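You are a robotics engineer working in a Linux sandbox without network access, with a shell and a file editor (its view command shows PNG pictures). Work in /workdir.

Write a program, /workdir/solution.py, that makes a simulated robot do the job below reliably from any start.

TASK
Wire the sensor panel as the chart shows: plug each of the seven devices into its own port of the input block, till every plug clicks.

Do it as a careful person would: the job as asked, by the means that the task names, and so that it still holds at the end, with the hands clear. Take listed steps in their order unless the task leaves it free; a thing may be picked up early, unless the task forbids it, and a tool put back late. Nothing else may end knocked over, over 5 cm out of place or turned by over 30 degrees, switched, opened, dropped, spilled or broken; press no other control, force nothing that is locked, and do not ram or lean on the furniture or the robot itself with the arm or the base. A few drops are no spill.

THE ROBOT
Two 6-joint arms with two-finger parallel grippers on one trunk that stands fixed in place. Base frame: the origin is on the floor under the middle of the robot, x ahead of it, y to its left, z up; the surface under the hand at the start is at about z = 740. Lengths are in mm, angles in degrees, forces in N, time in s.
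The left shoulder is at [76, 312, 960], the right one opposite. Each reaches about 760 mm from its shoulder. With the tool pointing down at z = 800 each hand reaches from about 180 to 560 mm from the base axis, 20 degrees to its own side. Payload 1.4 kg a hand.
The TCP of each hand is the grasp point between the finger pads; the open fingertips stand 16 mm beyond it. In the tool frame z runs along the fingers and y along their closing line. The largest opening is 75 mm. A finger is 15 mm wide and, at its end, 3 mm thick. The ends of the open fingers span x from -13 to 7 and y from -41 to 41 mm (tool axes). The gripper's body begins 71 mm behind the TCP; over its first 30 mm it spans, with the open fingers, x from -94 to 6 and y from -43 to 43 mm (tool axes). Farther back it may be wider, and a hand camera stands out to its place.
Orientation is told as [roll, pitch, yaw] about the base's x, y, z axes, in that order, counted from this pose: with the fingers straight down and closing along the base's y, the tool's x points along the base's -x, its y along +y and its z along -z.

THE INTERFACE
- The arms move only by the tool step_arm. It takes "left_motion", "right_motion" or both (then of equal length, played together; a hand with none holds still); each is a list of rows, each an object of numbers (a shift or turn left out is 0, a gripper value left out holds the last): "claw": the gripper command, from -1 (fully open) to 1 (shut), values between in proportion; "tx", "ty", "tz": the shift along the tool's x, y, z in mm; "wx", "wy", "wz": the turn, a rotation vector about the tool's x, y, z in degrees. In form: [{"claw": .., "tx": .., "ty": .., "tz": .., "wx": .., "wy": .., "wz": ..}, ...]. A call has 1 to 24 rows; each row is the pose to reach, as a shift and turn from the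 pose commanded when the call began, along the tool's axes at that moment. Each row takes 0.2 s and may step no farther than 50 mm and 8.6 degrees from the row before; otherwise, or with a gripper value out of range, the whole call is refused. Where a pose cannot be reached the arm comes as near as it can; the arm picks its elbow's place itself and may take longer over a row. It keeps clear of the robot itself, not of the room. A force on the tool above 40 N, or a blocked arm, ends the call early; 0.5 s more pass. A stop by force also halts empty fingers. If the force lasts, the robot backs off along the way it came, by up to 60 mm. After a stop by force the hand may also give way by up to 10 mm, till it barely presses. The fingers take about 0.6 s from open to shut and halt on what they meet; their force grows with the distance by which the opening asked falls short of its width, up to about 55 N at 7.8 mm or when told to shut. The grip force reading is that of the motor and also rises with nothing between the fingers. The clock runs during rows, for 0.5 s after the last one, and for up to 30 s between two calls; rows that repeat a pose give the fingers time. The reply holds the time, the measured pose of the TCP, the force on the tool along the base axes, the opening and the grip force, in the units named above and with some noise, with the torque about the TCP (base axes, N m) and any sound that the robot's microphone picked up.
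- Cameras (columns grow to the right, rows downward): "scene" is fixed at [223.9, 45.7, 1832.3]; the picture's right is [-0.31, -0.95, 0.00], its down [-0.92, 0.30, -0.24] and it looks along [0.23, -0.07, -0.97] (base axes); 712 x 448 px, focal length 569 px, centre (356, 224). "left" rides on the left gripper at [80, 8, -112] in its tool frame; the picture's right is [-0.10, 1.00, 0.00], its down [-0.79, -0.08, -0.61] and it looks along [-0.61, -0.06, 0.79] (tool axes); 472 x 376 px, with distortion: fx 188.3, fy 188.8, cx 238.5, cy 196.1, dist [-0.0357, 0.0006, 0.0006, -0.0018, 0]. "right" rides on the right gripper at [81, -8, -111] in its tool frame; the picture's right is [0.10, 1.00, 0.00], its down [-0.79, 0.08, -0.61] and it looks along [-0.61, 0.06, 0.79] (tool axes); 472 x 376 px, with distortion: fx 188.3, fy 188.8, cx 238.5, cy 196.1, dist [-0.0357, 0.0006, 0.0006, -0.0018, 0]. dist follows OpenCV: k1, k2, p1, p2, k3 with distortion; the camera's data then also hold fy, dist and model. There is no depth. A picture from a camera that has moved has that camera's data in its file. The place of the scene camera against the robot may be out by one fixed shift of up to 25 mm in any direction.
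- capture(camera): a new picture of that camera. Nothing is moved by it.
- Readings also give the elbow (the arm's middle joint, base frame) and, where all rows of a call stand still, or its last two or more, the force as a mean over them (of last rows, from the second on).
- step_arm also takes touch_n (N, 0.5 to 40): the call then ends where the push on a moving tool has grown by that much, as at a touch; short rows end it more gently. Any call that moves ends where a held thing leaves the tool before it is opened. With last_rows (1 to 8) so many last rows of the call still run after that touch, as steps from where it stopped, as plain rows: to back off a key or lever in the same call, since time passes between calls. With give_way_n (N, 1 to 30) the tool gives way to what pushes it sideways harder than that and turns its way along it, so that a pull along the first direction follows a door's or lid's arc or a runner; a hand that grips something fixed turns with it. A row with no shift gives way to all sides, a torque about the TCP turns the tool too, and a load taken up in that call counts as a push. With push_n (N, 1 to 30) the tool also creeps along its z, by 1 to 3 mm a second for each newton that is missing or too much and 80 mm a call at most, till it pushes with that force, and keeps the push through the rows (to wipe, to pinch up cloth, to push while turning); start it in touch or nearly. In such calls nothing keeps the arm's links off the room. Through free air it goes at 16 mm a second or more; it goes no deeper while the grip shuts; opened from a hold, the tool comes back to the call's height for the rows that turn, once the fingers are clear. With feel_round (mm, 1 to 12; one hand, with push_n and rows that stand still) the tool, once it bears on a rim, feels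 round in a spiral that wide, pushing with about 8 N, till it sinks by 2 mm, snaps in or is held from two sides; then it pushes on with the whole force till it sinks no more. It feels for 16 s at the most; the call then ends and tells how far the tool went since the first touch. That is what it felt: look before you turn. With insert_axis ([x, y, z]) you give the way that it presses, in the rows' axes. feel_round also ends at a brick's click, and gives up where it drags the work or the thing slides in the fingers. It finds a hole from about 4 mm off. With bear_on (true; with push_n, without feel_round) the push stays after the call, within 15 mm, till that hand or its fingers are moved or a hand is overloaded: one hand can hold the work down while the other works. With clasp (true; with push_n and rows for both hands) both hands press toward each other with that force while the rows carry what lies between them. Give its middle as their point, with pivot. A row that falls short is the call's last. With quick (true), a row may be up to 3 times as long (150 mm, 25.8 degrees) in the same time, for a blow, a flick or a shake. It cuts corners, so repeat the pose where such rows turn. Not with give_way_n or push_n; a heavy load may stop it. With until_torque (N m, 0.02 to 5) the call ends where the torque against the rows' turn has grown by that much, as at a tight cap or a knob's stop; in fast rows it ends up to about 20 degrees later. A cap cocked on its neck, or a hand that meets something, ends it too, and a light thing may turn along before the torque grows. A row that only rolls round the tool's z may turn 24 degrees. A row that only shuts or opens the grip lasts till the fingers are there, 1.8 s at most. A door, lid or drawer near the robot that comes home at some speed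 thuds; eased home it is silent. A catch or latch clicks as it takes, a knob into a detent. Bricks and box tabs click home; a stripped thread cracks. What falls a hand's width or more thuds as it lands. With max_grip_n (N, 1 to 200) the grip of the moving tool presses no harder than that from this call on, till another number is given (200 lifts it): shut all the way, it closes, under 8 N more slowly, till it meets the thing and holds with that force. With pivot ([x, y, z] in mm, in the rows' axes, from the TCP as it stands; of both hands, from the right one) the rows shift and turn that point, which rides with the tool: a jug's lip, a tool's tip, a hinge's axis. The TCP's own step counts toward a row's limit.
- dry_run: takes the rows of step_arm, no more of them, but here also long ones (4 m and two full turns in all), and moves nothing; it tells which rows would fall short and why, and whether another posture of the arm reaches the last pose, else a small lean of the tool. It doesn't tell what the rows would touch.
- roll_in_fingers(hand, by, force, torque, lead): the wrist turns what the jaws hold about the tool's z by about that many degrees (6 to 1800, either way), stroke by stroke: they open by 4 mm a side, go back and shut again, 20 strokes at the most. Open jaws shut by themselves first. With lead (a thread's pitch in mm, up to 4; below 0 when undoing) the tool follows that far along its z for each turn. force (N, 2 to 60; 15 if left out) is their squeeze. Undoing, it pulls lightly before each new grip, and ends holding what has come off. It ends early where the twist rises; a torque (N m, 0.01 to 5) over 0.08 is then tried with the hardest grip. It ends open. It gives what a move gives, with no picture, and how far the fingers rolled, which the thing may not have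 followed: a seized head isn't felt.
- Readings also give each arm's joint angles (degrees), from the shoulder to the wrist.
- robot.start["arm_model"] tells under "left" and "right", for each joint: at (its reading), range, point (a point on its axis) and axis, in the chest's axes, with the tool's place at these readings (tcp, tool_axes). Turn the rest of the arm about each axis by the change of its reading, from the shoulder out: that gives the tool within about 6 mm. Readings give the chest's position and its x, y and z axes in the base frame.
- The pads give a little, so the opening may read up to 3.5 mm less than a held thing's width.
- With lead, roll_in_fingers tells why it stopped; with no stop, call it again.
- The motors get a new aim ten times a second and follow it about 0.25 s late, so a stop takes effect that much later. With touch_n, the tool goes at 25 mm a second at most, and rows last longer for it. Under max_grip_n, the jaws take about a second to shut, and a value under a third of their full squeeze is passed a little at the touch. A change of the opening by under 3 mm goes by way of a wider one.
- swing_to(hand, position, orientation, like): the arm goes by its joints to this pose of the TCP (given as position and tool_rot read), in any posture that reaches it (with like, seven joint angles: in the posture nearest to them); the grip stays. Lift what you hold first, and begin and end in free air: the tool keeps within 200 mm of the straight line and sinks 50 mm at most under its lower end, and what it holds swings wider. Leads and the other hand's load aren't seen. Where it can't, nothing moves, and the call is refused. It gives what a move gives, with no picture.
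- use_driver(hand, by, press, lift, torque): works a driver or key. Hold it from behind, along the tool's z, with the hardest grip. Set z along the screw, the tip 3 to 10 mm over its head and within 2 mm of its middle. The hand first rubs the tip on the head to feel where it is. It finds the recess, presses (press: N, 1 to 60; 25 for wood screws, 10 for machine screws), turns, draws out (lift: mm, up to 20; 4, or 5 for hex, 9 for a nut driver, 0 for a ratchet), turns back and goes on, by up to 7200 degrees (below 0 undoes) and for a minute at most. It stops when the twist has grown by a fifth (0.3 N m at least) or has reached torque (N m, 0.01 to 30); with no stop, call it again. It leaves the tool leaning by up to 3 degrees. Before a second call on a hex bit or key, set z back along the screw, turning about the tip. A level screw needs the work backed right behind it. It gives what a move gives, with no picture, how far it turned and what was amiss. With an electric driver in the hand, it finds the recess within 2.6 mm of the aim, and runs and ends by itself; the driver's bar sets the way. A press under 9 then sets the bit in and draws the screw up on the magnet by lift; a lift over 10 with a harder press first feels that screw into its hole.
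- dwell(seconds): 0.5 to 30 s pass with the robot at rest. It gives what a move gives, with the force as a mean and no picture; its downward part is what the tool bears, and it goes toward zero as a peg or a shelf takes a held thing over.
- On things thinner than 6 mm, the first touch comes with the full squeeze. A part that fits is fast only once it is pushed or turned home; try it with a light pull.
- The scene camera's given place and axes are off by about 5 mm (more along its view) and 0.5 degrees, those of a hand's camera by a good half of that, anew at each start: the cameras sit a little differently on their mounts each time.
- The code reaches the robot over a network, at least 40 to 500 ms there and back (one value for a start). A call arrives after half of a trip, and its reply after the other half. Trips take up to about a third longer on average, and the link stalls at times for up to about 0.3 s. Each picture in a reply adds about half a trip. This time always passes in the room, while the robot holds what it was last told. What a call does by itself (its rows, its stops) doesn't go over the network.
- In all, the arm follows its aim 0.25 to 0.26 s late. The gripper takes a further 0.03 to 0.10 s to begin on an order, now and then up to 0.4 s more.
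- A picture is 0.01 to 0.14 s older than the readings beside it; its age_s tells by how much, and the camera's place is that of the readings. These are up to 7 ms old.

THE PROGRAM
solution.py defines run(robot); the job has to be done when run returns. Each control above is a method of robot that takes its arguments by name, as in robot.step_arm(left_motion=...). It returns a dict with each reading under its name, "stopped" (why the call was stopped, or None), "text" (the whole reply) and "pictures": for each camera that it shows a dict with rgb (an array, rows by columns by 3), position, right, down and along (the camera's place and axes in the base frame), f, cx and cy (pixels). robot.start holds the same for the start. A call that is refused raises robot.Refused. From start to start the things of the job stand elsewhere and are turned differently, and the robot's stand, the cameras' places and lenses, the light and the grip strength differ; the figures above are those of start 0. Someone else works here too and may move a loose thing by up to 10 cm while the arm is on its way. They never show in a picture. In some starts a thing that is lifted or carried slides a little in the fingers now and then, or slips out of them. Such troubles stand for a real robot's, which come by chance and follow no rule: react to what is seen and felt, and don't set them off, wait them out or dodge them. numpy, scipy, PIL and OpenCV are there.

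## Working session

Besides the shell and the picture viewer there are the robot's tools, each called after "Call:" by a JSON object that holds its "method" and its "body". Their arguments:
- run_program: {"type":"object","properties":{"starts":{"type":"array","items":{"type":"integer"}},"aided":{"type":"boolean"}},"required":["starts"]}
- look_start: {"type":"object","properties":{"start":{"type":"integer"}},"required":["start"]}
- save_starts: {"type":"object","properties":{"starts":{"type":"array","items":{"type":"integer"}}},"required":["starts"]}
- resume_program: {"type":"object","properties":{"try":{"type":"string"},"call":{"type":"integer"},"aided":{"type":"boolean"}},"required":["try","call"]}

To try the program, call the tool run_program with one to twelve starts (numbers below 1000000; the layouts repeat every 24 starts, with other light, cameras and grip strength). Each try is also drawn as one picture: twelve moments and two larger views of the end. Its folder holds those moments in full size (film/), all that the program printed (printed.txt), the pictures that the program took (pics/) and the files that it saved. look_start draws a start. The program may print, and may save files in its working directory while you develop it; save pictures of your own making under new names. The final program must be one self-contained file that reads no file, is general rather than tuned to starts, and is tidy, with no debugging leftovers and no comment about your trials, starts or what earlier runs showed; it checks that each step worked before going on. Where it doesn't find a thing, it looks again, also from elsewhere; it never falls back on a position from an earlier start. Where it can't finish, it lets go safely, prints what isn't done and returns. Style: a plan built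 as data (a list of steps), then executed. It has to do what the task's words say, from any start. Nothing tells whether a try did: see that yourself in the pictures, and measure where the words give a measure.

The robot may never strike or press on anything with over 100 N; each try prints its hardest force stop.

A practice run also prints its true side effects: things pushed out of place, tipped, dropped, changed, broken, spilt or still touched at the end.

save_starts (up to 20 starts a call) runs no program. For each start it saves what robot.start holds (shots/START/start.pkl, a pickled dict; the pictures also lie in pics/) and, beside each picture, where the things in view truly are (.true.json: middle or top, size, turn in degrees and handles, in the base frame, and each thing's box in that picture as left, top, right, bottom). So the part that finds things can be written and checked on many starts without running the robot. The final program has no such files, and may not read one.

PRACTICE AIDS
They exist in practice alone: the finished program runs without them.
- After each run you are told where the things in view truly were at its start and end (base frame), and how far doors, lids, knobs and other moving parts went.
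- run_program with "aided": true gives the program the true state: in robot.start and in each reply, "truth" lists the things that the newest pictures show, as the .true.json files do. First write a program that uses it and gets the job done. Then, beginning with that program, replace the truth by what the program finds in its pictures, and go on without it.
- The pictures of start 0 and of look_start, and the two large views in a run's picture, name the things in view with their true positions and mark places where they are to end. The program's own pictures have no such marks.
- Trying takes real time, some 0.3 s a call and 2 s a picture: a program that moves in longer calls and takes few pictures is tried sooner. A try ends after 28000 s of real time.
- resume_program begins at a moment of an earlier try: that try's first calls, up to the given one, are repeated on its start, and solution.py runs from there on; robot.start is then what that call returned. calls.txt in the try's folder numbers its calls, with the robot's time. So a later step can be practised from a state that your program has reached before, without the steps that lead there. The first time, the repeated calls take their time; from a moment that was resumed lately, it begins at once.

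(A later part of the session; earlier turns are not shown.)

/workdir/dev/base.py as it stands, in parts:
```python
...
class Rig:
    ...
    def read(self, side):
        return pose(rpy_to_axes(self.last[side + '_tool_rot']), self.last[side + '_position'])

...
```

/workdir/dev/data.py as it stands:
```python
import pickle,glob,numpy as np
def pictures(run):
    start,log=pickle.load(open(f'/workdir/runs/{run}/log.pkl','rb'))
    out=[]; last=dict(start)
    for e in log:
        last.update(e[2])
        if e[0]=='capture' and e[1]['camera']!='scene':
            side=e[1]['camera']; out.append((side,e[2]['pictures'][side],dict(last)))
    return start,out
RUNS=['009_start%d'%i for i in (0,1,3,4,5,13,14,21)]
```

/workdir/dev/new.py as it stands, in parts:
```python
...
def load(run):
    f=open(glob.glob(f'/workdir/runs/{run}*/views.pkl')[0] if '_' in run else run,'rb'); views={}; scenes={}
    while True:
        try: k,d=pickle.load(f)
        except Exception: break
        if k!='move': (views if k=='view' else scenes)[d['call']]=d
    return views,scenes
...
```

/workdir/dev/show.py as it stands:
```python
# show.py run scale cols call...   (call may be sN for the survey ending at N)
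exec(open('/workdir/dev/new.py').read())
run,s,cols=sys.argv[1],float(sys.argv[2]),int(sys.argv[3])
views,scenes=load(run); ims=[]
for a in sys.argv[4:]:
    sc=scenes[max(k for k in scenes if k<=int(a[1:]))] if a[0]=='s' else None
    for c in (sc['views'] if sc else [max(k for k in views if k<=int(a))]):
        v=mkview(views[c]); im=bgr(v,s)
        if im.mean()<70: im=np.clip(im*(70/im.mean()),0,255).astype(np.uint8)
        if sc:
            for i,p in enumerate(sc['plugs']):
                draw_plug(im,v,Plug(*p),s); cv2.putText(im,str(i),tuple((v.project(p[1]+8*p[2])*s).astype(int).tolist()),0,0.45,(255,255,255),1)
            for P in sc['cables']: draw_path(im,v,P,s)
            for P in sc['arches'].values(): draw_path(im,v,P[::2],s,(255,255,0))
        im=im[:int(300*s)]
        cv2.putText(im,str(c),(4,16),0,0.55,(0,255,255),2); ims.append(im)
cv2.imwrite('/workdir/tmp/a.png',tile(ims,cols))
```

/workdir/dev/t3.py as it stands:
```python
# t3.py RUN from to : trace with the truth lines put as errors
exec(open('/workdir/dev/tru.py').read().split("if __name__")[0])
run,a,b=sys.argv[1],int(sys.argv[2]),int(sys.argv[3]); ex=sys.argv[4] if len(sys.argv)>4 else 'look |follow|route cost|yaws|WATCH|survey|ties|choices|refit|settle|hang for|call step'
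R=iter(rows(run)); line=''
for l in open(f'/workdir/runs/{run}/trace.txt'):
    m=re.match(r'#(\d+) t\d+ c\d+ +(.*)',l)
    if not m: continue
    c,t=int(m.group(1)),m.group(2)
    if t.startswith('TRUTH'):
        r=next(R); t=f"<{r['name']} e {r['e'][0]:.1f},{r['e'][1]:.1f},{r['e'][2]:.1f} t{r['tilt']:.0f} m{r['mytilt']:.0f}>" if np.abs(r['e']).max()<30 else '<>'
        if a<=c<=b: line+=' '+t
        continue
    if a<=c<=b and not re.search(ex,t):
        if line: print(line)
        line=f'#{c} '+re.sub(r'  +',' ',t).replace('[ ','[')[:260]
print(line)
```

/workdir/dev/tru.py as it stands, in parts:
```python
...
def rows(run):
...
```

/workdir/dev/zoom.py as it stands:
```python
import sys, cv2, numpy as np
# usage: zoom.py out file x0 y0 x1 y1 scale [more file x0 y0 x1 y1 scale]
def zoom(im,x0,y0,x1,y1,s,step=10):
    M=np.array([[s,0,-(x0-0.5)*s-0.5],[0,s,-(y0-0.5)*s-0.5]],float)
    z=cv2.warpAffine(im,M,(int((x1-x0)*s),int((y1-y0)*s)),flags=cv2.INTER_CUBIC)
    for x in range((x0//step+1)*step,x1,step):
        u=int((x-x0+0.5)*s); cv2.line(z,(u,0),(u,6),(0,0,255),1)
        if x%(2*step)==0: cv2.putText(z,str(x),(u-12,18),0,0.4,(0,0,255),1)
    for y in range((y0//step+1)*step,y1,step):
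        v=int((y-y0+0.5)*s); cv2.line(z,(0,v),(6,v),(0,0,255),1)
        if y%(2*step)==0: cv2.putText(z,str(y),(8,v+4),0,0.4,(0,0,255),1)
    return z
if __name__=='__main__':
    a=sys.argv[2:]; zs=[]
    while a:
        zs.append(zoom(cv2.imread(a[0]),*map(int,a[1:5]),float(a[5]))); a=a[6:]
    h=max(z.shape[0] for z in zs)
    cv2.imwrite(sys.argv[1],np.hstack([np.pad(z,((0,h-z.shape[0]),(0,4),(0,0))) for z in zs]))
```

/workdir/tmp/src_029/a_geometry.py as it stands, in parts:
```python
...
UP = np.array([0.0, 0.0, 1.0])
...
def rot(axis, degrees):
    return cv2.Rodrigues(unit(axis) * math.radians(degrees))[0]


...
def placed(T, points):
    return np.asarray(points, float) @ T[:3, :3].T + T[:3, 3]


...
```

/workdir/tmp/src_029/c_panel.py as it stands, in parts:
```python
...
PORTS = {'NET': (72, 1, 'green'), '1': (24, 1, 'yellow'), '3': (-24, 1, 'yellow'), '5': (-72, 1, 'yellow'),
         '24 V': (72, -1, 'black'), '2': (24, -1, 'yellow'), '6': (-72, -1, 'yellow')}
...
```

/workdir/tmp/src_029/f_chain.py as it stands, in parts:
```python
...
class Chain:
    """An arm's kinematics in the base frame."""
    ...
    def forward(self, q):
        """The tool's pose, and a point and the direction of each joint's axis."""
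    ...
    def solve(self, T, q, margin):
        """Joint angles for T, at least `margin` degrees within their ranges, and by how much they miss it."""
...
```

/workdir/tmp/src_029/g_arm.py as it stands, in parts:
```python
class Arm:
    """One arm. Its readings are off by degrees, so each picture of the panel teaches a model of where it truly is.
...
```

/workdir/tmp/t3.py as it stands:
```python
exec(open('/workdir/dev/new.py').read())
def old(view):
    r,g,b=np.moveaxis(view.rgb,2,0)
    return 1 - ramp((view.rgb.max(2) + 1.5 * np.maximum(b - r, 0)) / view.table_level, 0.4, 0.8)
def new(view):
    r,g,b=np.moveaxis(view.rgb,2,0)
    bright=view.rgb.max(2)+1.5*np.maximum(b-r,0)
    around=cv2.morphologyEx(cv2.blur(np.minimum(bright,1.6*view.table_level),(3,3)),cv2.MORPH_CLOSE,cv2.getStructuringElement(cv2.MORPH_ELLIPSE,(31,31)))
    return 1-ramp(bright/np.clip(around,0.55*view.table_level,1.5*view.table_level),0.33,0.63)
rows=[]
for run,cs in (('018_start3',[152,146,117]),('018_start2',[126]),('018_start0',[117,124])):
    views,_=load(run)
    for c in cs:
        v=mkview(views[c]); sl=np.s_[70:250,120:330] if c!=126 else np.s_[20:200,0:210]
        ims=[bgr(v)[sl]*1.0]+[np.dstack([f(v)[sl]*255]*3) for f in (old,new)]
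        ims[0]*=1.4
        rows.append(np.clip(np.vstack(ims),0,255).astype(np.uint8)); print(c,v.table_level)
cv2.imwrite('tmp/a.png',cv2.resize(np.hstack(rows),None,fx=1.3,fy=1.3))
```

```bash
cd /workdir && cat dev/new.py | head -60; cat > tmp/k2.py <<'E'
exec(open('/workdir/dev/new.py').read())
import pickle
A=pickle.load(open('tmp/k1.pkl','rb')); cache={}
for r in A:
    if r['l'][2]<r['rim']-2.5: continue
    run='029_start'+r['run']
    if run not in cache: cache={run:load(run)}
    views,scenes=cache[run]
    v=views[min(k for k in views if k>r['c'])]; sc=[s for s in scenes.values() if s['side']==v['side']][0]
    arm=Arm.__new__(Arm); vars(arm).update(sc['arm']); vars(arm).update(v['state']); arm.chain=Chain.__new__(Chain); vars(arm.chain).update(sc['chain'])
    F,P,Ax=arm.chain.forward(arm.q); tip=placed(F,[31,0,28]); J=np.cross(Ax,tip-P).T
    R=rot(UP,-r['yaw'])@arm.base[:3,:3]; J=R@J
    C=J@np.diag(np.radians(arm.YIELD))@J.T/1000
    behind,aside=((7, 0), (10, 0), (4, 1.5), (7, -1.5))[r['n']]
    d=r['l']-[16-behind,aside,r['rim']-0.7]
    f=np.linalg.solve(C,d)
    print(r['run'],r.get('step'),r['c'],'yaw',r['yaw'],'d',d.round(1),'f',f.round(1),'Cx',C[0].round(1),'Cy',C[1].round(1),'Cz',C[2,2].round(1))
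E
python3 tmp/k2.py | sed 's/  */ /g; s/\[ /[/g'
```

```text
import glob,os,sys,pickle,time
sys.path.insert(0,'/workdir/dev')
for _f in sorted(glob.glob('/workdir/src/*.py')):
    exec(compile(open(_f).read(),_f,'exec'))
from data import *
from zoom import zoom
np.set_printoptions(precision=2,suppress=True,linewidth=200)
def tile(ims,cols):
    h=max(i.shape[0] for i in ims); w=max(i.shape[1] for i in ims)
    rows=(len(ims)+cols-1)//cols
    M=np.zeros((rows*h,cols*w,3),np.uint8)
    for k,i in enumerate(ims): M[(k//cols)*h:(k//cols)*h+i.shape[0],(k%cols)*w:(k%cols)*w+i.shape[1]]=i
    return M
def bgr(view,s=1):
    return cv2.resize(np.ascontiguousarray(view.rgb[:,:,::-1]).clip(0,255).astype(np.uint8),None,fx=s,fy=s,interpolation=cv2.INTER_CUBIC)
def overlay(view,M,T,s=2,without=()):
    im=bgr(view,s)
    idx,uv,n,off,found=M.match(view,T,2,without)
    for p,o,f in zip(uv,off,found):
        cv2.circle(im,tuple(((p+0.5)*s-0.5).round().astype(int)),1,(0,255,0) if f and abs(o)<0.8 else (0,0,255),-1)
    return im
def reading_of(rep,side):
    return pose(Rotation.from_euler('xyz',rep[side+'_tool_rot'],degrees=True).as_matrix()@DOWN_POSE,rep[side+'_position'])
def load(run):
    f=open(glob.glob(f'/workdir/runs/{run}*/views.pkl')[0] if '_' in run else run,'rb'); views={}; scenes={}
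    while True:
        try: k,d=pickle.load(f)
        except Exception: break
        if k!='move': (views if k=='view' else scenes)[d['call']]=d
    return views,scenes
def mkview(d):
    T=d['told']
    v=View(dict(rgb=d['rgb'],f=d['focus'][0],fy=d['focus'][1],cx=d['centre'][0],cy=d['centre'][1],dist=d['dist'],right=T[:3,0],down=T[:3,1],along=T[:3,2],position=T[:3,3]))
    v.T=d['T']; v.blind=v.cover(hand_silhouette(d['gap']),2,d['mount']); v.table_level=d['level']; v.call=d['call']; v.locked=d['locked']
    return v
def mkarm(sc):
    a=Arm.__new__(Arm); vars(a).update(sc['arm']); a.chain=Chain.__new__(Chain); vars(a.chain).update(sc['chain']); return a
def draw_plug(im,v,p,s,col=(0,0,255)):
    toward=v.T[:3,3]-p.at(30); side=unit(np.cross(p.axis,toward))
    b=np.array([0,10.9,11,21.9,22,40,54]); r=plug_radius(b)
    P=np.vstack([p.at(b)+r[:,None]*side,(p.at(b)-r[:,None]*side)[::-1]])
    cv2.polylines(im,[np.round(((v.project(P)+.5)*s-.5)*8).astype(np.int32)],True,col,1,cv2.LINE_AA,3)
def draw_path(im,v,P,s,col=(255,0,255)):
    for u in v.project(P): cv2.circle(im,tuple(np.round((u+.5)*s-.5).astype(int).tolist()),1,col,-1)
def note(*a): pass
def keep(*a): pass
1 None 389 yaw 5.0 d [-5.8 3.9 0.6] f [-2.6 0.4 0.7] Cx [2.6 -0.2 1.4] Cy [-0.2 5.3 1.9] Cz 5.1
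1 BIN A 440 yaw -75.0 d [-6.1 5.9 0.3] f [-1.5 1.8 0.5] Cx [4.9 0.3 1.8] Cy [0.3 3.4 0.8] Cz 3.1
1 None 647 yaw 75.0 d [-10.3 -3.9 0.5] f [-5.1 1.4 3.3] Cx [3.9 1.5 2.4] Cy [1.5 5.9 -1.3] Cz 4.4
1 None 657 yaw 75.0 d [-7.8 -2.3 0.7] f [-4.1 1.3 2.7] Cx [3.9 1.5 2.4] Cy [1.5 5.9 -1.3] Cz 4.4
10 None 340 yaw 20.0 d [-1.6 3.9 0.4] f [-1.4 0.3 1. ] Cx [3.7 -0.6 3.5] Cy [-0.6 7.2 1.1] Cz 4.8
10 None 387 yaw 20.0 d [-2.4 5.5 -0.1] f [-1.2 0.4 0.5] Cx [3.2 -1.3 3.5] Cy [-1.3 8.4 1.5] Cz 6.8
10 None 395 yaw 20.0 d [-1.4 3.9 -0.2] f [-0.4 0.4 0.1] Cx [3.2 -1.3 3.5] Cy [-1.3 8.4 1.5] Cz 6.8
10 None 404 yaw 20.0 d [-4.9 4.8 -1.8] f [-3.3 -0.3 1.5] Cx [3.2 -1.3 3.6] Cy [-1.3 8.4 1.6] Cz 6.8
10 BIN A 458 yaw -80.0 d [-13.3 0.3 1.5] f [-4.7 -2.6 3.9] Cx [5.2 -1.1 2.1] Cy [-1.1 4.7 1.9] Cz 4.2
10 BIN A 468 yaw -80.0 d [-14. -2.1 1.7] f [-5.3 -3.6 4.8] Cx [5.2 -1. 2.1] Cy [-1. 4.7 1.9] Cz 4.1
10 BIN A 478 yaw -80.0 d [-12.7 -6.3 2. ] f [-5.9 -4.9 5.7] Cx [5.1 -1. 2.1] Cy [-1. 4.7 1.9] Cz 4.1
10 BIN A 488 yaw -80.0 d [-14.1 0.1 0.1] f [-4.6 -2.5 3.5] Cx [5.2 -1. 2.1] Cy [-1. 4.7 1.9] Cz 4.1
10 BIN A 529 yaw -80.0 d [-12.6 0.9 -0.3] f [-4.4 -2. 2.9] Cx [4.8 -1.1 2.2] Cy [-1.1 4.5 1.9] Cz 4.5
10 BIN A 538 yaw -80.0 d [-12.4 -1.4 1.1] f [-5. -3.1 4. ] Cx [4.8 -1. 2.2] Cy [-1. 4.5 1.9] Cz 4.4
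10 BIN A 547 yaw -80.0 d [-13.4 0.4 -1.1] f [-4.5 -2.2 2.9] Cx [4.9 -1.1 2.2] Cy [-1.1 4.5 1.9] Cz 4.5
10 BIN A 555 yaw -80.0 d [-13. 2.9 -1.7] f [-3.7 -1.1 1.9] Cx [4.9 -1.1 2.2] Cy [-1.1 4.6 1.9] Cz 4.5
10 BIN C 681 yaw -20.0 d [-3.9 0.2 -1.1] f [-3.9 -0.2 3.4] Cx [3.7 -0. 3.1] Cy [-0. 6.1 0.5] Cz 3.4
11 5 1017 yaw -20.0 d [-2.8 -3.2 0.6] f [-3. 0. 2.5] Cx [3.7 0.2 3.4] Cy [0.2 7.1 -1. ] Cz 4.3
11 5 1026 yaw -20.0 d [-2.6 -3.1 0.4] f [-2.7 -0. 2.2] Cx [3.7 0.2 3.4] Cy [0.2 7.1 -1. ] Cz 4.3
11 None 1074 yaw 75.0 d [-9.9 -2.8 1.4] f [-5.9 1.8 4. ] Cx [3.8 1.5 2.4] Cy [1.5 6.2 -1.3] Cz 4.4
11 None 1083 yaw 75.0 d [-9.4 -1.5 0.9] f [-5.6 1.9 3.8] Cx [3.8 1.5 2.4] Cy [1.5 6.2 -1.2] Cz 4.4
11 None 1129 yaw 20.0 d [-5.3 -2.8 1.3] f [-8.7 -1.9 6.3] Cx [2.6 -0.3 2.7] Cy [-0.3 7.1 1.3] Cz 4.4
11 None 1139 yaw 20.0 d [-5.4 -2.3 0.2] f [-7.8 -1.6 5.4] Cx [2.6 -0.3 2.7] Cy [-0.3 7.1 1.3] Cz 4.3
12 BIN B 264 yaw 0.0 d [-2.9 -1.5 -0.4] f [-2.7 0.1 1.9] Cx [3.3 0.1 3. ] Cy [0.1 7.1 -1.1] Cz 4.1
12 1 364 yaw -20.0 d [-3.3 -2.6 -0.6] f [-3.7 -0. 2.2] Cx [3. 0.2 3.7] Cy [0.2 8. -0.7] Cz 6.0
12 None 650 yaw 75.0 d [-9.5 -6.1 -0.3] f [-3.9 0.5 2.1] Cx [4. 1.6 2.4] Cy [1.6 6.1 -1.4] Cz 4.5
12 None 658 yaw 75.0 d [-8.2 -4.2 -0.2] f [-3.6 0.7 2.1] Cx [3.9 1.5 2.4] Cy [1.5 6. -1.3] Cz 4.5
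18 3 403 yaw -30.0 d [-4.1 -4.1 1.3] f [-5.7 0.5 3.3] Cx [2.5 0.7 3.1] Cy [0.7 8. -1.3] Cz 6.0
18 None 556 yaw 75.0 d [-15.7 1.2 0.9] f [-8.1 3.9 7.2] Cx [4.3 0.9 2.2] Cy [0.9 5. -1.6] Cz 3.5
18 None 565 yaw 75.0 d [-16.1 1.5 0.9] f [-8.3 4. 7.3] Cx [4.3 0.9 2.2] Cy [0.9 5. -1.6] Cz 3.5
18 None 574 yaw 75.0 d [-14.8 0.1 0.4] f [-7.4 3.3 6.3] Cx [4.3 0.9 2.2] Cy [0.9 5.1 -1.5] Cz 3.5
18 None 582 yaw 75.0 d [-14.4 0.5 1.2] f [-7.5 3.5 6.6] Cx [4.3 0.9 2.2] Cy [0.9 5. -1.6] Cz 3.5
18 None 692 yaw 75.0 d [-12.6 0.3 0.7] f [-6.4 3. 5.6] Cx [4.3 0.9 2.2] Cy [0.9 5.1 -1.6] Cz 3.5
18 None 701 yaw 75.0 d [-14.8 0.4 0.9] f [-7.3 3.4 6.5] Cx [4.4 0.9 2.2] Cy [0.9 5.1 -1.6] Cz 3.4
20 BIN A 704 yaw -75.0 d [-9.3 5.9 -1.4] f [-4.2 -0.5 2.1] Cx [3.7 -1.5 2.6] Cy [-1.5 7. 1.5] Cz 4.9
20 BIN A 712 yaw -75.0 d [-6.9 3. 0.5] f [-4.1 -0.9 2.6] Cx [3.6 -1.4 2.6] Cy [-1.4 7. 1.4] Cz 4.8
20 BIN A 721 yaw -75.0 d [-7.9 5.1 -0.2] f [-4. -0.6 2.2] Cx [3.6 -1.5 2.6] Cy [-1.5 7. 1.4] Cz 4.9
20 None 885 yaw 90.0 d [-11.9 2.5 1.2] f [-4.1 2.8 3.5] Cx [4.9 0.5 2. ] Cy [0.5 4.2 -2.1] Cz 4.4
20 None 895 yaw 90.0 d [-10.2 3.2 1.3] f [-3.7 2.8 3.4] Cx [4.9 0.4 2. ] Cy [0.4 4.2 -2.1] Cz 4.3
20 None 905 yaw 90.0 d [-11. 1.2 1.4] f [-3.8 2.3 3.2] Cx [4.9 0.5 2. ] Cy [0.5 4.2 -2.1] Cz 4.4
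20 None 915 yaw 90.0 d [-11.3 3.1 1.2] f [-4. 2.9 3.5] Cx [4.9 0.4 2. ] Cy [0.4 4.2 -2.1] Cz 4.4
22 1 267 yaw -20.0 d [-2.1 -4. 1.1] f [-3.2 -0.1 2.1] Cx [2.9 0.4 3.6] Cy [0.4 8. -0.8] Cz 6.1
22 1 277 yaw -20.0 d [-3.2 -3.6 0.9] f [-4.6 0. 2.9] Cx [2.9 0.3 3.6] Cy [0.3 8. -0.8] Cz 6.0
22 BIN A 406 yaw -70.0 d [-0.9 -1.3 1.4] f [-1.6 -0.7 1.2] Cx [2.8 -1.5 2. ] Cy [-1.5 7.2 1.4] Cz 4.7
22 None 622 yaw 75.0 d [-11.4 -0.5 -0.2] f [-6.2 2.5 4. ] Cx [4. 1.6 2.3] Cy [1.6 6. -1.4] Cz 4.5
22 None 632 yaw 75.0 d [-11. -4.1 -0.9] f [-4.7 1.3 2.7] Cx [4.1 1.6 2.3] Cy [1.6 5.9 -1.4] Cz 4.5
4 None 534 yaw 75.0 d [-13.5 -0.6 1.1] f [-6.3 3.2 5.6] Cx [4.5 1. 2.1] Cy [1. 4.9 -1.8] Cz 3.6
4 None 542 yaw 75.0 d [-12.7 -0.4 1.1] f [-5.9 3. 5.3] Cx [4.6 1. 2.1] Cy [1. 4.9 -1.8] Cz 3.6
4 None 552 yaw 75.0 d [-14.4 1.1 1. ] f [-7.1 4. 6.5] Cx [4.5 1. 2.1] Cy [1. 5. -1.8] Cz 3.5
4 None 560 yaw 75.0 d [-13.2 0.1 0.4] f [-6. 3.1 5.2] Cx [4.6 1. 2.1] Cy [1. 4.9 -1.8] Cz 3.6
4 None 623 yaw 75.0 d [-10.5 -0.2 -1.7] f [-3.9 1.8 2.8] Cx [4.6 1. 2.1] Cy [1. 5. -1.8] Cz 3.5
5 BIN A 572 yaw -75.0 d [-6.7 4.8 0.1] f [-2.6 -0.2 1.5] Cx [4.1 -1.6 2.5] Cy [-1.6 6.3 1.4] Cz 4.6
5 BIN A 582 yaw -75.0 d [-7.6 4.8 0.2] f [-3.1 -0.4 1.9] Cx [4.1 -1.5 2.5] Cy [-1.5 6.3 1.4] Cz 4.6
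5 BIN A 590 yaw -75.0 d [-7.6 4.4 0.1] f [-3.2 -0.5 1.9] Cx [4.1 -1.6 2.5] Cy [-1.6 6.3 1.4] Cz 4.6
5 None 781 yaw 80.0 d [-7.9 -2.2 0.1] f [-2.8 1. 1.9] Cx [4.9 1.5 2.3] Cy [1.5 5.4 -1.8] Cz 4.4
5 None 789 yaw 80.0 d [-7.4 -5.5 0.7] f [-2. -0. 1.2] Cx [5. 1.6 2.3] Cy [1.6 5.4 -1.8] Cz 4.4
7 5 545 yaw -20.0 d [-3. -2.6 1.2] f [-5.4 -0.2 4.2] Cx [3. -0.3 3.1] Cy [-0.3 6.9 -0.7] Cz 4.3
7 5 553 yaw -20.0 d [-2.7 -2.3 1.6] f [-5.4 -0.1 4.3] Cx [3. -0.3 3.1] Cy [-0.3 6.9 -0.7] Cz 4.3
7 None 628 yaw 80.0 d [-8.6 -5.9 0.7] f [-4.3 0.6 1.9] Cx [3.1 1.8 1.9] Cy [1.8 6.4 -1.1] Cz 4.9
7 None 698 yaw 75.0 d [-7.3 -4.8 0.1] f [-3.4 0.5 1.9] Cx [3.8 1.6 2.4] Cy [1.6 6.6 -1.4] Cz 4.8
7 None 705 yaw 75.0 d [-10.2 -3.5 -0.5] f [-5.3 1.4 3.1] Cx [3.8 1.6 2.4] Cy [1.6 6.5 -1.5] Cz 4.7
8 24 V 306 yaw 25.0 d [-1.1 -1.3 -0.5] f [-1.5 -0.2 0.7] Cx [2.6 -0.2 3.8] Cy [-0.2 8.8 0.4] Cz 7.3
8 24 V 316 yaw 25.0 d [1.3 -3.4 -1.2] f [3. -0.3 -1.7] Cx [2.6 -0.1 3.8] Cy [-0.1 8.8 0.4] Cz 7.3
8 BIN A 540 yaw -70.0 d [-6.4 4.7 1.6] f [-3.6 -0.8 2.5] Cx [3.7 -1.6 2.3] Cy [-1.6 6.5 1.6] Cz 4.5
8 None 746 yaw 75.0 d [-10. -5.2 0.1] f [-4.7 1.2 2.8] Cx [4.1 1.7 2.4] Cy [1.7 6.5 -1.8] Cz 4.8
8 None 755 yaw 75.0 d [-10.2 -2.7 0.4] f [-5.6 2. 3.7] Cx [4.1 1.7 2.4] Cy [1.7 6.5 -1.7] Cz 4.7
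```

```bash
cd /workdir && python3 dev/show.py 029_start11 1.0 5 s626 && cp tmp/a.png tmp/b1.png && python3 dev/show.py 029_start10 1.0 5 s587 && cp tmp/a.png tmp/b2.png && python3 dev/show.py 029_start5 1.0 5 s651 && cp tmp/a.png tmp/b3.png && python3 dev/show.py 029_start8 1.0 5 s136 && python3 -c "
import cv2,numpy as np
ims=[cv2.imread(f'/workdir/tmp/{n}.png') for n in ('b1','b2','b3','a')]
w=max(i.shape[1] for i in ims)
cv2.imwrite('/workdir/tmp/a.png',np.vstack([np.pad(i,((0,0),(0,w-i.shape[1]),(0,0))) for i in ims]))"
for x in "11 626" "10 587" "5 651" "8 136"; do set -- $x; grep "^#$2 " runs/029_start$1/trace.txt | grep "survey\|ties\|choices" | cut -c1-700; done
```

```text
#626 t1285 c303 survey [(0, 'y', 0.64, 17, 227, 9, 6, -4), (1, 'y', 0.62, 48, 185, 18, 85, -27), (2, 'y', 0.36, 56, 70, 26, 87, -29)] {(1, 0): 0.49}
#626 t1285 c303 ties [(([ 17., 227.,   9.]), -0.23), (([ 48., 185.,  18.]), -0.18), (([56., 70., 26.]), -0.2)]
#626 t1285 c304 choices [(([ 48., 185.]), ([120.,   0.,   0.,  20.,  34.]), 21.5)]
#587 t1317 c306 survey [(0, 'y', 0.71, -6, 310, 8, 107, 0), (1, 'y', 0.73, 18, 285, 14, -121, -8), (2, 'y', 0.64, -14, 276, 11, 118, -9)] {(0, 1): 0.84, (1, 2): 0.84}
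#587 t1317 c306 ties [(([ -6., 310.,   8.]), -0.72), (([ 18., 285.,  14.]), -0.74), (([-14., 276.,  11.]), -0.53)]
#587 t1317 c306 choices []
#651 t1379 c348 survey [] {}
#651 t1379 c348 choices []
#136 t281 c75 survey [(0, 'y', 0.72, 27, 222, 8, -84, 0), (1, 'y', 0.68, 57, 218, 8, -92, 0), (2, 'y', 0.79, -169, 259, 8, -66, 0), (3, 'y', 0.81, -164, 144, 8, -74, 0), (4, 'y', 0.81, -124, 157, 8, -74, 0), (5, 'y', 0.81, -130, 275, 8, -68, 0)] {(0, 1): 0.83, (1, 0): 0.85, (2, 5): 0.59, (3, 4): 0.93, (4, 3): 0.94, (5, 2): 0.59}
#136 t281 c75 ties []
#136 t281 c75 choices []
```

View /workdir/tmp/a.png

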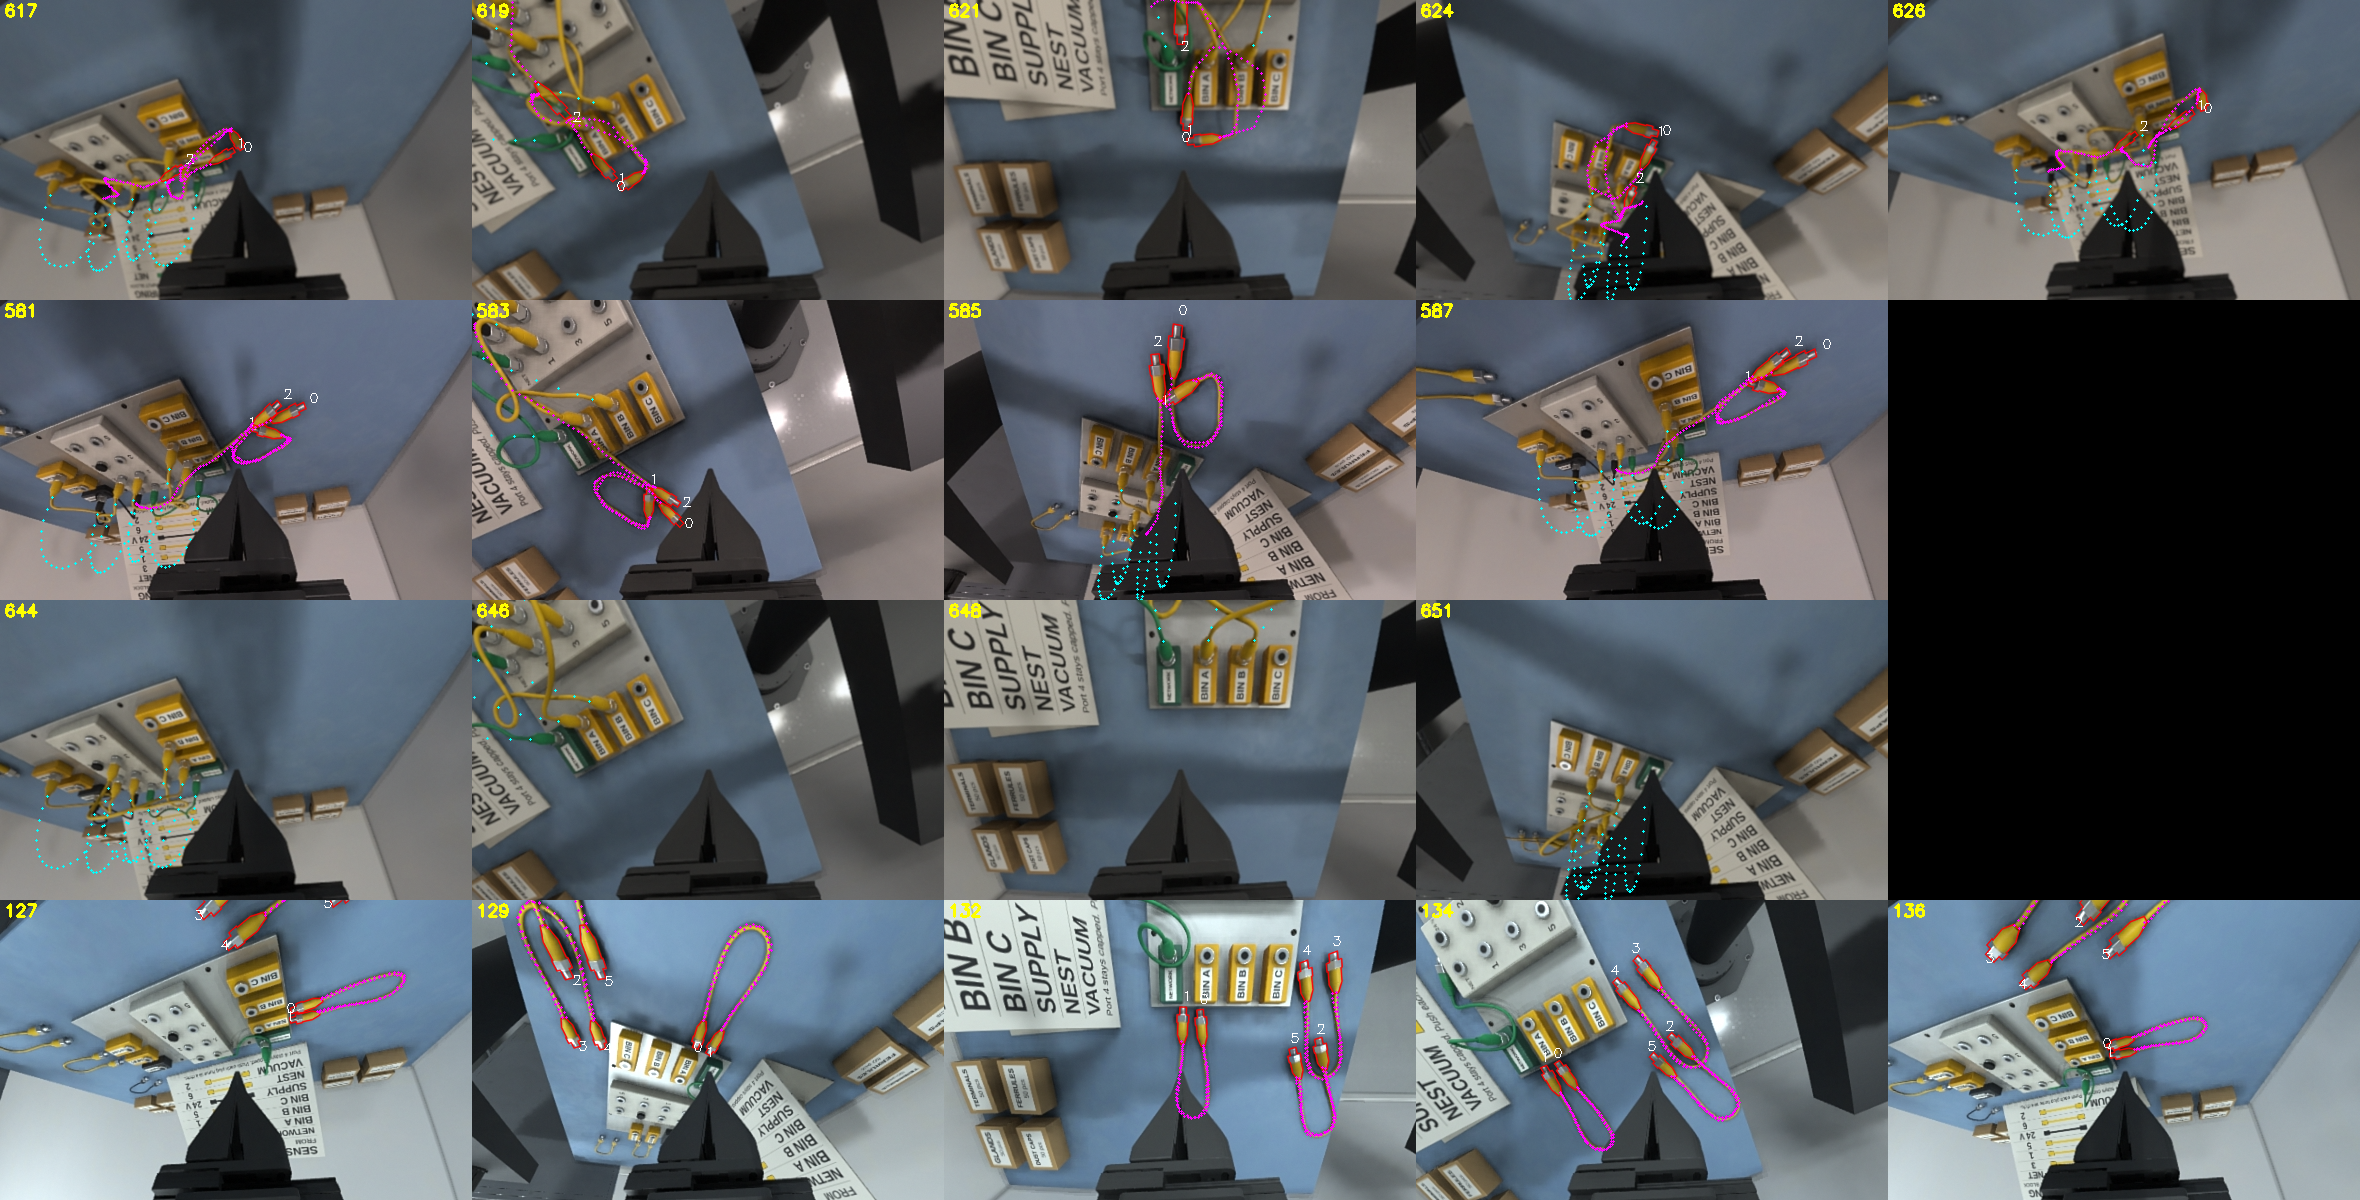

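```bash
cd /workdir && cat > tmp/k3.py <<'E'
exec(open('/workdir/dev/tru.py').read().split("if __name__")[0])
import glob
T=[]
for d in sorted(glob.glob(f'/workdir/runs/{sys.argv[1]}*')):
    run=d.split('/')[-1]; R=list(rows(run))
    for i,r in enumerate(R):
        if r['name']=='before' and R[i-1]['name']=='hold' and R[i-2]['name']=='hold' and np.abs(r['e']).max()<30 and R[i-3]['name']=='lying':
            a,b,c=R[i-3],R[i-2],R[i-1]
            dt=r['tilt']-(180-r['mytilt'])
            T.append((r['step'] in PORTS,abs(dt)))
            if r['tilt']>7: print(run[9:],r['step'],r['c'],'lying',a['e'].round(1),round(a['tilt']),round(a['mytilt']),'lifted',b['e'].round(1),round(b['tilt']),round(b['mytilt']),'hover',c['e'].round(1),round(c['tilt']),round(c['mytilt']))
T=np.array(T)
for k in (0,1): print(k,np.histogram(T[T[:,0]==k,1],[0,3,6,10,15,25,180])[0])
E
python3 tmp/k3.py 029 | sed 's/  */ /g; s/\[ /[/g'; grep "WATCH" runs/029_start5/trace.txt | cut -c1-220 | head -24
```

```text
10 NET 117 lying [1.7 1.5 0.9] 89 103 lifted [2.5 -0.2 1. ] 88 103 hover [2.3 -0.4 1.5] 12 180
10 BIN C 681 lying [-1.8 -0.9 1. ] 87 101 lifted [-0.3 -0.7 1.2] 87 102 hover [-0.4 0.1 -0.2] 9 180
11 NET 92 lying [1. 2.5 2.3] 84 101 lifted [1.9 -0.1 3.1] 86 101 hover [2.7 -0.7 0.5] 9 180
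11 BIN C 851 lying [0.4 -0.6 0.1] 97 90 lifted [0.9 -0.2 0.7] 97 90 hover [-2.8 0.9 -7.6] 93 180
12 NET 89 lying [0.4 0.1 0.8] 91 90 lifted [0.8 -1.6 -0.3] 91 90 hover [0.7 -1. 0.8] 8 173
12 BIN B 264 lying [1.2 0.9 1.3] 91 90 lifted [1.8 1. 0.5] 92 90 hover [4.3 -0.6 3.3] 26 180
18 NET 89 lying [1.4 0.7 -0.7] 88 90 lifted [2.1 -1.1 -2.1] 88 89 hover [1.3 -0.8 1.8] 14 173
20 24 V 240 lying [1.9 2.2 0.2] 77 99 lifted [4.4 1.4 -1.6] 77 100 hover [5.9 0.8 -11.7] 41 176
20 24 V 321 lying [-2. 0.4 3. ] 103 91 lifted [-2. 0.5 2.2] 101 91 hover [-2.9 -0.8 -0.6] 20 173
20 24 V 421 lying [0.3 0.4 2.9] 95 102 lifted [-0.9 0.2 -4.6] 99 102 hover [-2.7 -0.9 -2.6] 24 180
5 24 V 312 lying [0.7 -2.3 1.7] 91 90 lifted [1. 0.1 1.1] 90 90 hover [0.9 0.6 0. ] 11 169
8 NET 87 lying [-0. 0.6 -0.6] 89 90 lifted [0.1 -0.8 -1.6] 89 90 hover [7.6 -0.5 2. ] 27 176
9 24 V 177 lying [1. -2.3 1.3] 90 90 lifted [0.8 0.3 0.2] 89 91 hover [-3.6 -0.5 -3.1] 33 169
9 24 V 237 lying [1.2 -2.1 1.4] 91 90 lifted [1. -0.1 1.6] 91 90 hover [0.4 -0.7 -0.6] 9 172
0 [60 9 1 0 0 2]
1 [43 9 6 2 3 1]
#58 t139 c50 WATCH picked [(168, 266, 8, 0, 91), (128, 279, 37, 7, 92), (52, 215, 8, 13, 91), (11, 208, 8, 13, 91), (-34, 244, 8, 2, 91), (-76, 245, 8, 2, 91), (-111, 107, 8, -6, 91), (-153, 113, 8, -6, 91), (144, -280, 
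#60 t146 c51 WATCH hung [(-87, 247, 90, -1, 2), (-150, 257, 316, -152, 1), (49, 208, 8, 12, 91)]
#62 t149 c51 WATCH sunk [(-112, 245, 27, -20, 1), (-148, 256, 238, -152, 1)]
#64 t158 c55 WATCH hover [(-88, 214, 12, -97, 77), (85, 126, 83, -176, 4)]
#126 t278 c80 WATCH picked [(-71, 208, 11, -93, 84), (-112, 317, 38, 159, 88), (45, 218, 8, 9, 91), (-1, 246, 8, 17, 91), (-113, 99, 8, -5, 91)]
#128 t283 c82 WATCH hung [(-118, 189, 93, -65, 11), (-138, 277, 315, 140, 2), (-10, 227, 8, -5, 91), (-52, 249, 8, -4, 91)]
#130 t287 c82 WATCH sunk [(-121, 235, 27, -63, 17), (-134, 276, 241, 140, 2)]
#132 t295 c86 WATCH hover [(-108, 216, 12, -99, 73), (81, 125, 79, 120, 1)]
#215 t467 c128 WATCH picked [(88, 20, 52, -57, 0), (92, 127, 52, 120, 1), (55, 228, 8, 4, 91), (1, 230, 8, -5, 91), (-41, 253, 8, -4, 91), (-65, 257, 8, 2, 91), (-163, -174, 8, -10, 91), (-198, -171, 8, -7, 91), (141, -2
#217 t473 c129 WATCH hung [(-127, -291, 315, 40, 2), (-77, -280, 83, -174, 5)]
#219 t476 c129 WATCH sunk [(-127, -292, 241, 40, 2), (-68, -295, 27, 176, 1)]
#221 t482 c131 WATCH hover [(86, -133, 85, 50, 1), (32, -247, 8, 129, 90), (-62, -280, 8, -94, 90), (-44, -238, 9, -96, 87)]
#348 t773 c227 WATCH picked [(83, 16, 52, -57, 0), (84, 123, 52, 120, 1), (44, 223, 38, 4, 91), (-11, 217, 8, -4, 91), (-53, 245, 8, -4, 91), (-77, 249, 8, 2, 91), (-162, -186, 8, -10, 91), (-197, -184, 8, -7, 91), (82, 
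#350 t779 c227 WATCH hung [(-1, 369, 314, -160, 2), (45, 364, 87, 62, 4)]
#352 t782 c227 WATCH sunk [(2, 368, 242, -161, 2), (61, 381, 26, 66, 0)]
#354 t789 c230 WATCH hover [(-12, 124, 83, -171, 2), (54, 306, 8, 2, 91)]
#426 t939 c271 WATCH picked [(88, 20, 52, -57, 0), (92, 127, 52, 120, 1), (-3, 131, 52, -171, 0), (41, 22, 52, -171, 3), (-160, -173, 37, -10, 91), (-200, -176, 8, -8, 91), (-61, -280, 8, -94, 90), (-56, -237, 10, -105, 
#428 t945 c271 WATCH hung [(-41, 253, 8, -4, 91), (-65, 257, 8, 2, 91), (-15, -369, 312, -140, 2), (41, -337, 87, 95, 3)]
#430 t948 c271 WATCH sunk [(-13, -369, 243, -140, 2), (28, -348, 27, 101, 3)]
#432 t955 c274 WATCH hover [(-9, -126, 85, -130, 2), (28, -312, 8, 176, 91), (83, -129, 52, 53, 0)]
#501 t1101 c312 WATCH picked [(83, 16, 52, -57, 0), (84, 123, 52, 120, 1), (-12, 124, 52, -171, 0), (36, 17, 52, -171, 3), (-52, 245, 42, -4, 91), (-77, 249, 8, 3, 91), (-14, -132, 52, -130, 0), (35, -25, 52, 57, 0)]
#503 t1107 c313 WATCH hung [(-102, 343, 315, -160, 2), (-57, 321, 88, 50, 6)]
#505 t1110 c313 WATCH sunk [(-102, 343, 238, -161, 2), (-57, 324, 27, 64, 3)]
#508 t1119 c316 WATCH hover [(40, 125, 88, 121, 1), (-8, 264, 11, 28, 79)]
```

```bash
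cd /workdir && python3 dev/show.py 029_start5 0.8 6 s157 163 166 169 173 180 s202; python3 dev/t3.py 029_start5 132 205 'look |follow|WATCH|ties|choices|refit|settle|seated|max_grip' | cut -c1-330 | head -40
```

```text
#133 hold gap 14.1 slide -1.4 score 0.24 tip [29.2 0. 26.8] <hold e 1.2,-0.2,-0.0 t1 m180>
#137 before yaw -30.0 give 0.0 tip [-7. -2.2 5.3] <before e 1.8,0.5,-1.3 t2 m180>
#141 lowered tip [-1.4 0.2 -8.2] rim -1.5 <lowered e 1.2,-0.2,-1.8 t1 m180>
#141 lean 56 surprise -6
#142 call step_arm left F [-13.4, 4.9, 23.6] gap 14.1 ['heard: snap']
#142 pressed 1 F [-13.4, 4.9, 23.6] tip [-1.3 -1.3 -13.9] True <pressed e 2.2,1.0,-3.4 t1 m177>
#146 === STEP plug_in ['NET', 'NETWORK']
#152 route cost 4.1 length 0.9
#157 survey [(0, 'g', 0.71, -115, 216, 14, 145, -16), (1, 'y', 0.77, -22, 234, 8, -97, 0), (2, 'y', 0.8, -125, 106, 8, -99, 0), (3, 'y', 0.78, -91, 259, 8, -91, 0), (4, 'y', 0.71, 31, 234, 8, -89, 0), (5, 'y', 0.75, -66, 256, 8, -97, 0), (6, 'y', 0.81, -166, 114, 8
#157 chosen [61. 0. 0. 32.]
#163 at grip, tool off [0.5 -0.3 -2.3] tips 3.6
#163 held back 33.3 deep 7.2 side 0.1 lean 61 score 0.69 <lying e 2.3,-0.2,0.4 t73 m106>
#166 hold gap 13.9 slide 0.4 score 0.37 tip [32.9 -0. 21.2] <hold e 2.9,-0.1,-0.1 t73 m106>
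#166 yaws [(-25, 0, 0.0), (-20, 0, 9.5), (-30, 0, 17.6), (-35, 0, 36.5), (35, 0, 36.7), (-15, 0, 61.3)]
#166 route cost 4.9 length 4.4
#169 hold gap 13.9 slide -0.3 score 0.25 tip [32.6 -0. 21. ] <hold e 3.8,-0.2,-0.6 t1 m180>
#173 before yaw -25.0 give 0.0 tip [-7.1 1. 5. ] <before e 3.7,0.7,0.4 t0 m180>
#177 lowered tip [-1.4 0.1 -7.6] rim -0.4 <lowered e 2.5,-0.1,-1.3 t6 m177>
#177 lean 58 surprise -6
#178 pressed 1 F [-8.0, 5.4, 17.8] tip [3.6 -0.9 -10.5] False <pressed e 3.3,1.2,-3.0 t13 m176>
#180 pressed 6 F [-3.9, 2.8, 15.4] tip [5.8 -0.7 -9.8] False <pressed e 2.9,1.0,-2.3 t9 m170>
#186 stood up, lean 51 tip [-0. 0.4 -10.1] gap 15.3 <stood e 1.9,-0.0,-3.8 t7 m177>
#188 call step_arm left F [-4.3, 1.7, 15.4] gap 14.6 ['heard: snap']
#188 pressed 3 F [-4.3, 1.7, 15.4] tip [-1.4 -0.5 -15.2] True <pressed e 3.7,0.2,-4.6 t1 m176>
#192 === STEP plug_in ['SUPPLY', '24 V']
#199 route cost 3.2 length 0.8
#202 survey [(0, 'b', 0.79, 98, -256, 8, 60, 0), (1, 'b', 0.79, 130, -280, 8, 57, 0), (2, 'b', 0.41, 32, -385, 8, -71, 0), (3, 'y', 0.81, -131, -242, 8, 91, 0), (4, 'y', 0.8, -173, -242, 8, 91, 0), (5, 'y', 0.82, -171, -176, 8, -102, 0), (6, 'y', 0.73, 36, -254, 8,
#202 chosen [59. 0. 0. 32.]
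#202 route cost 4.9 length 2.9
```

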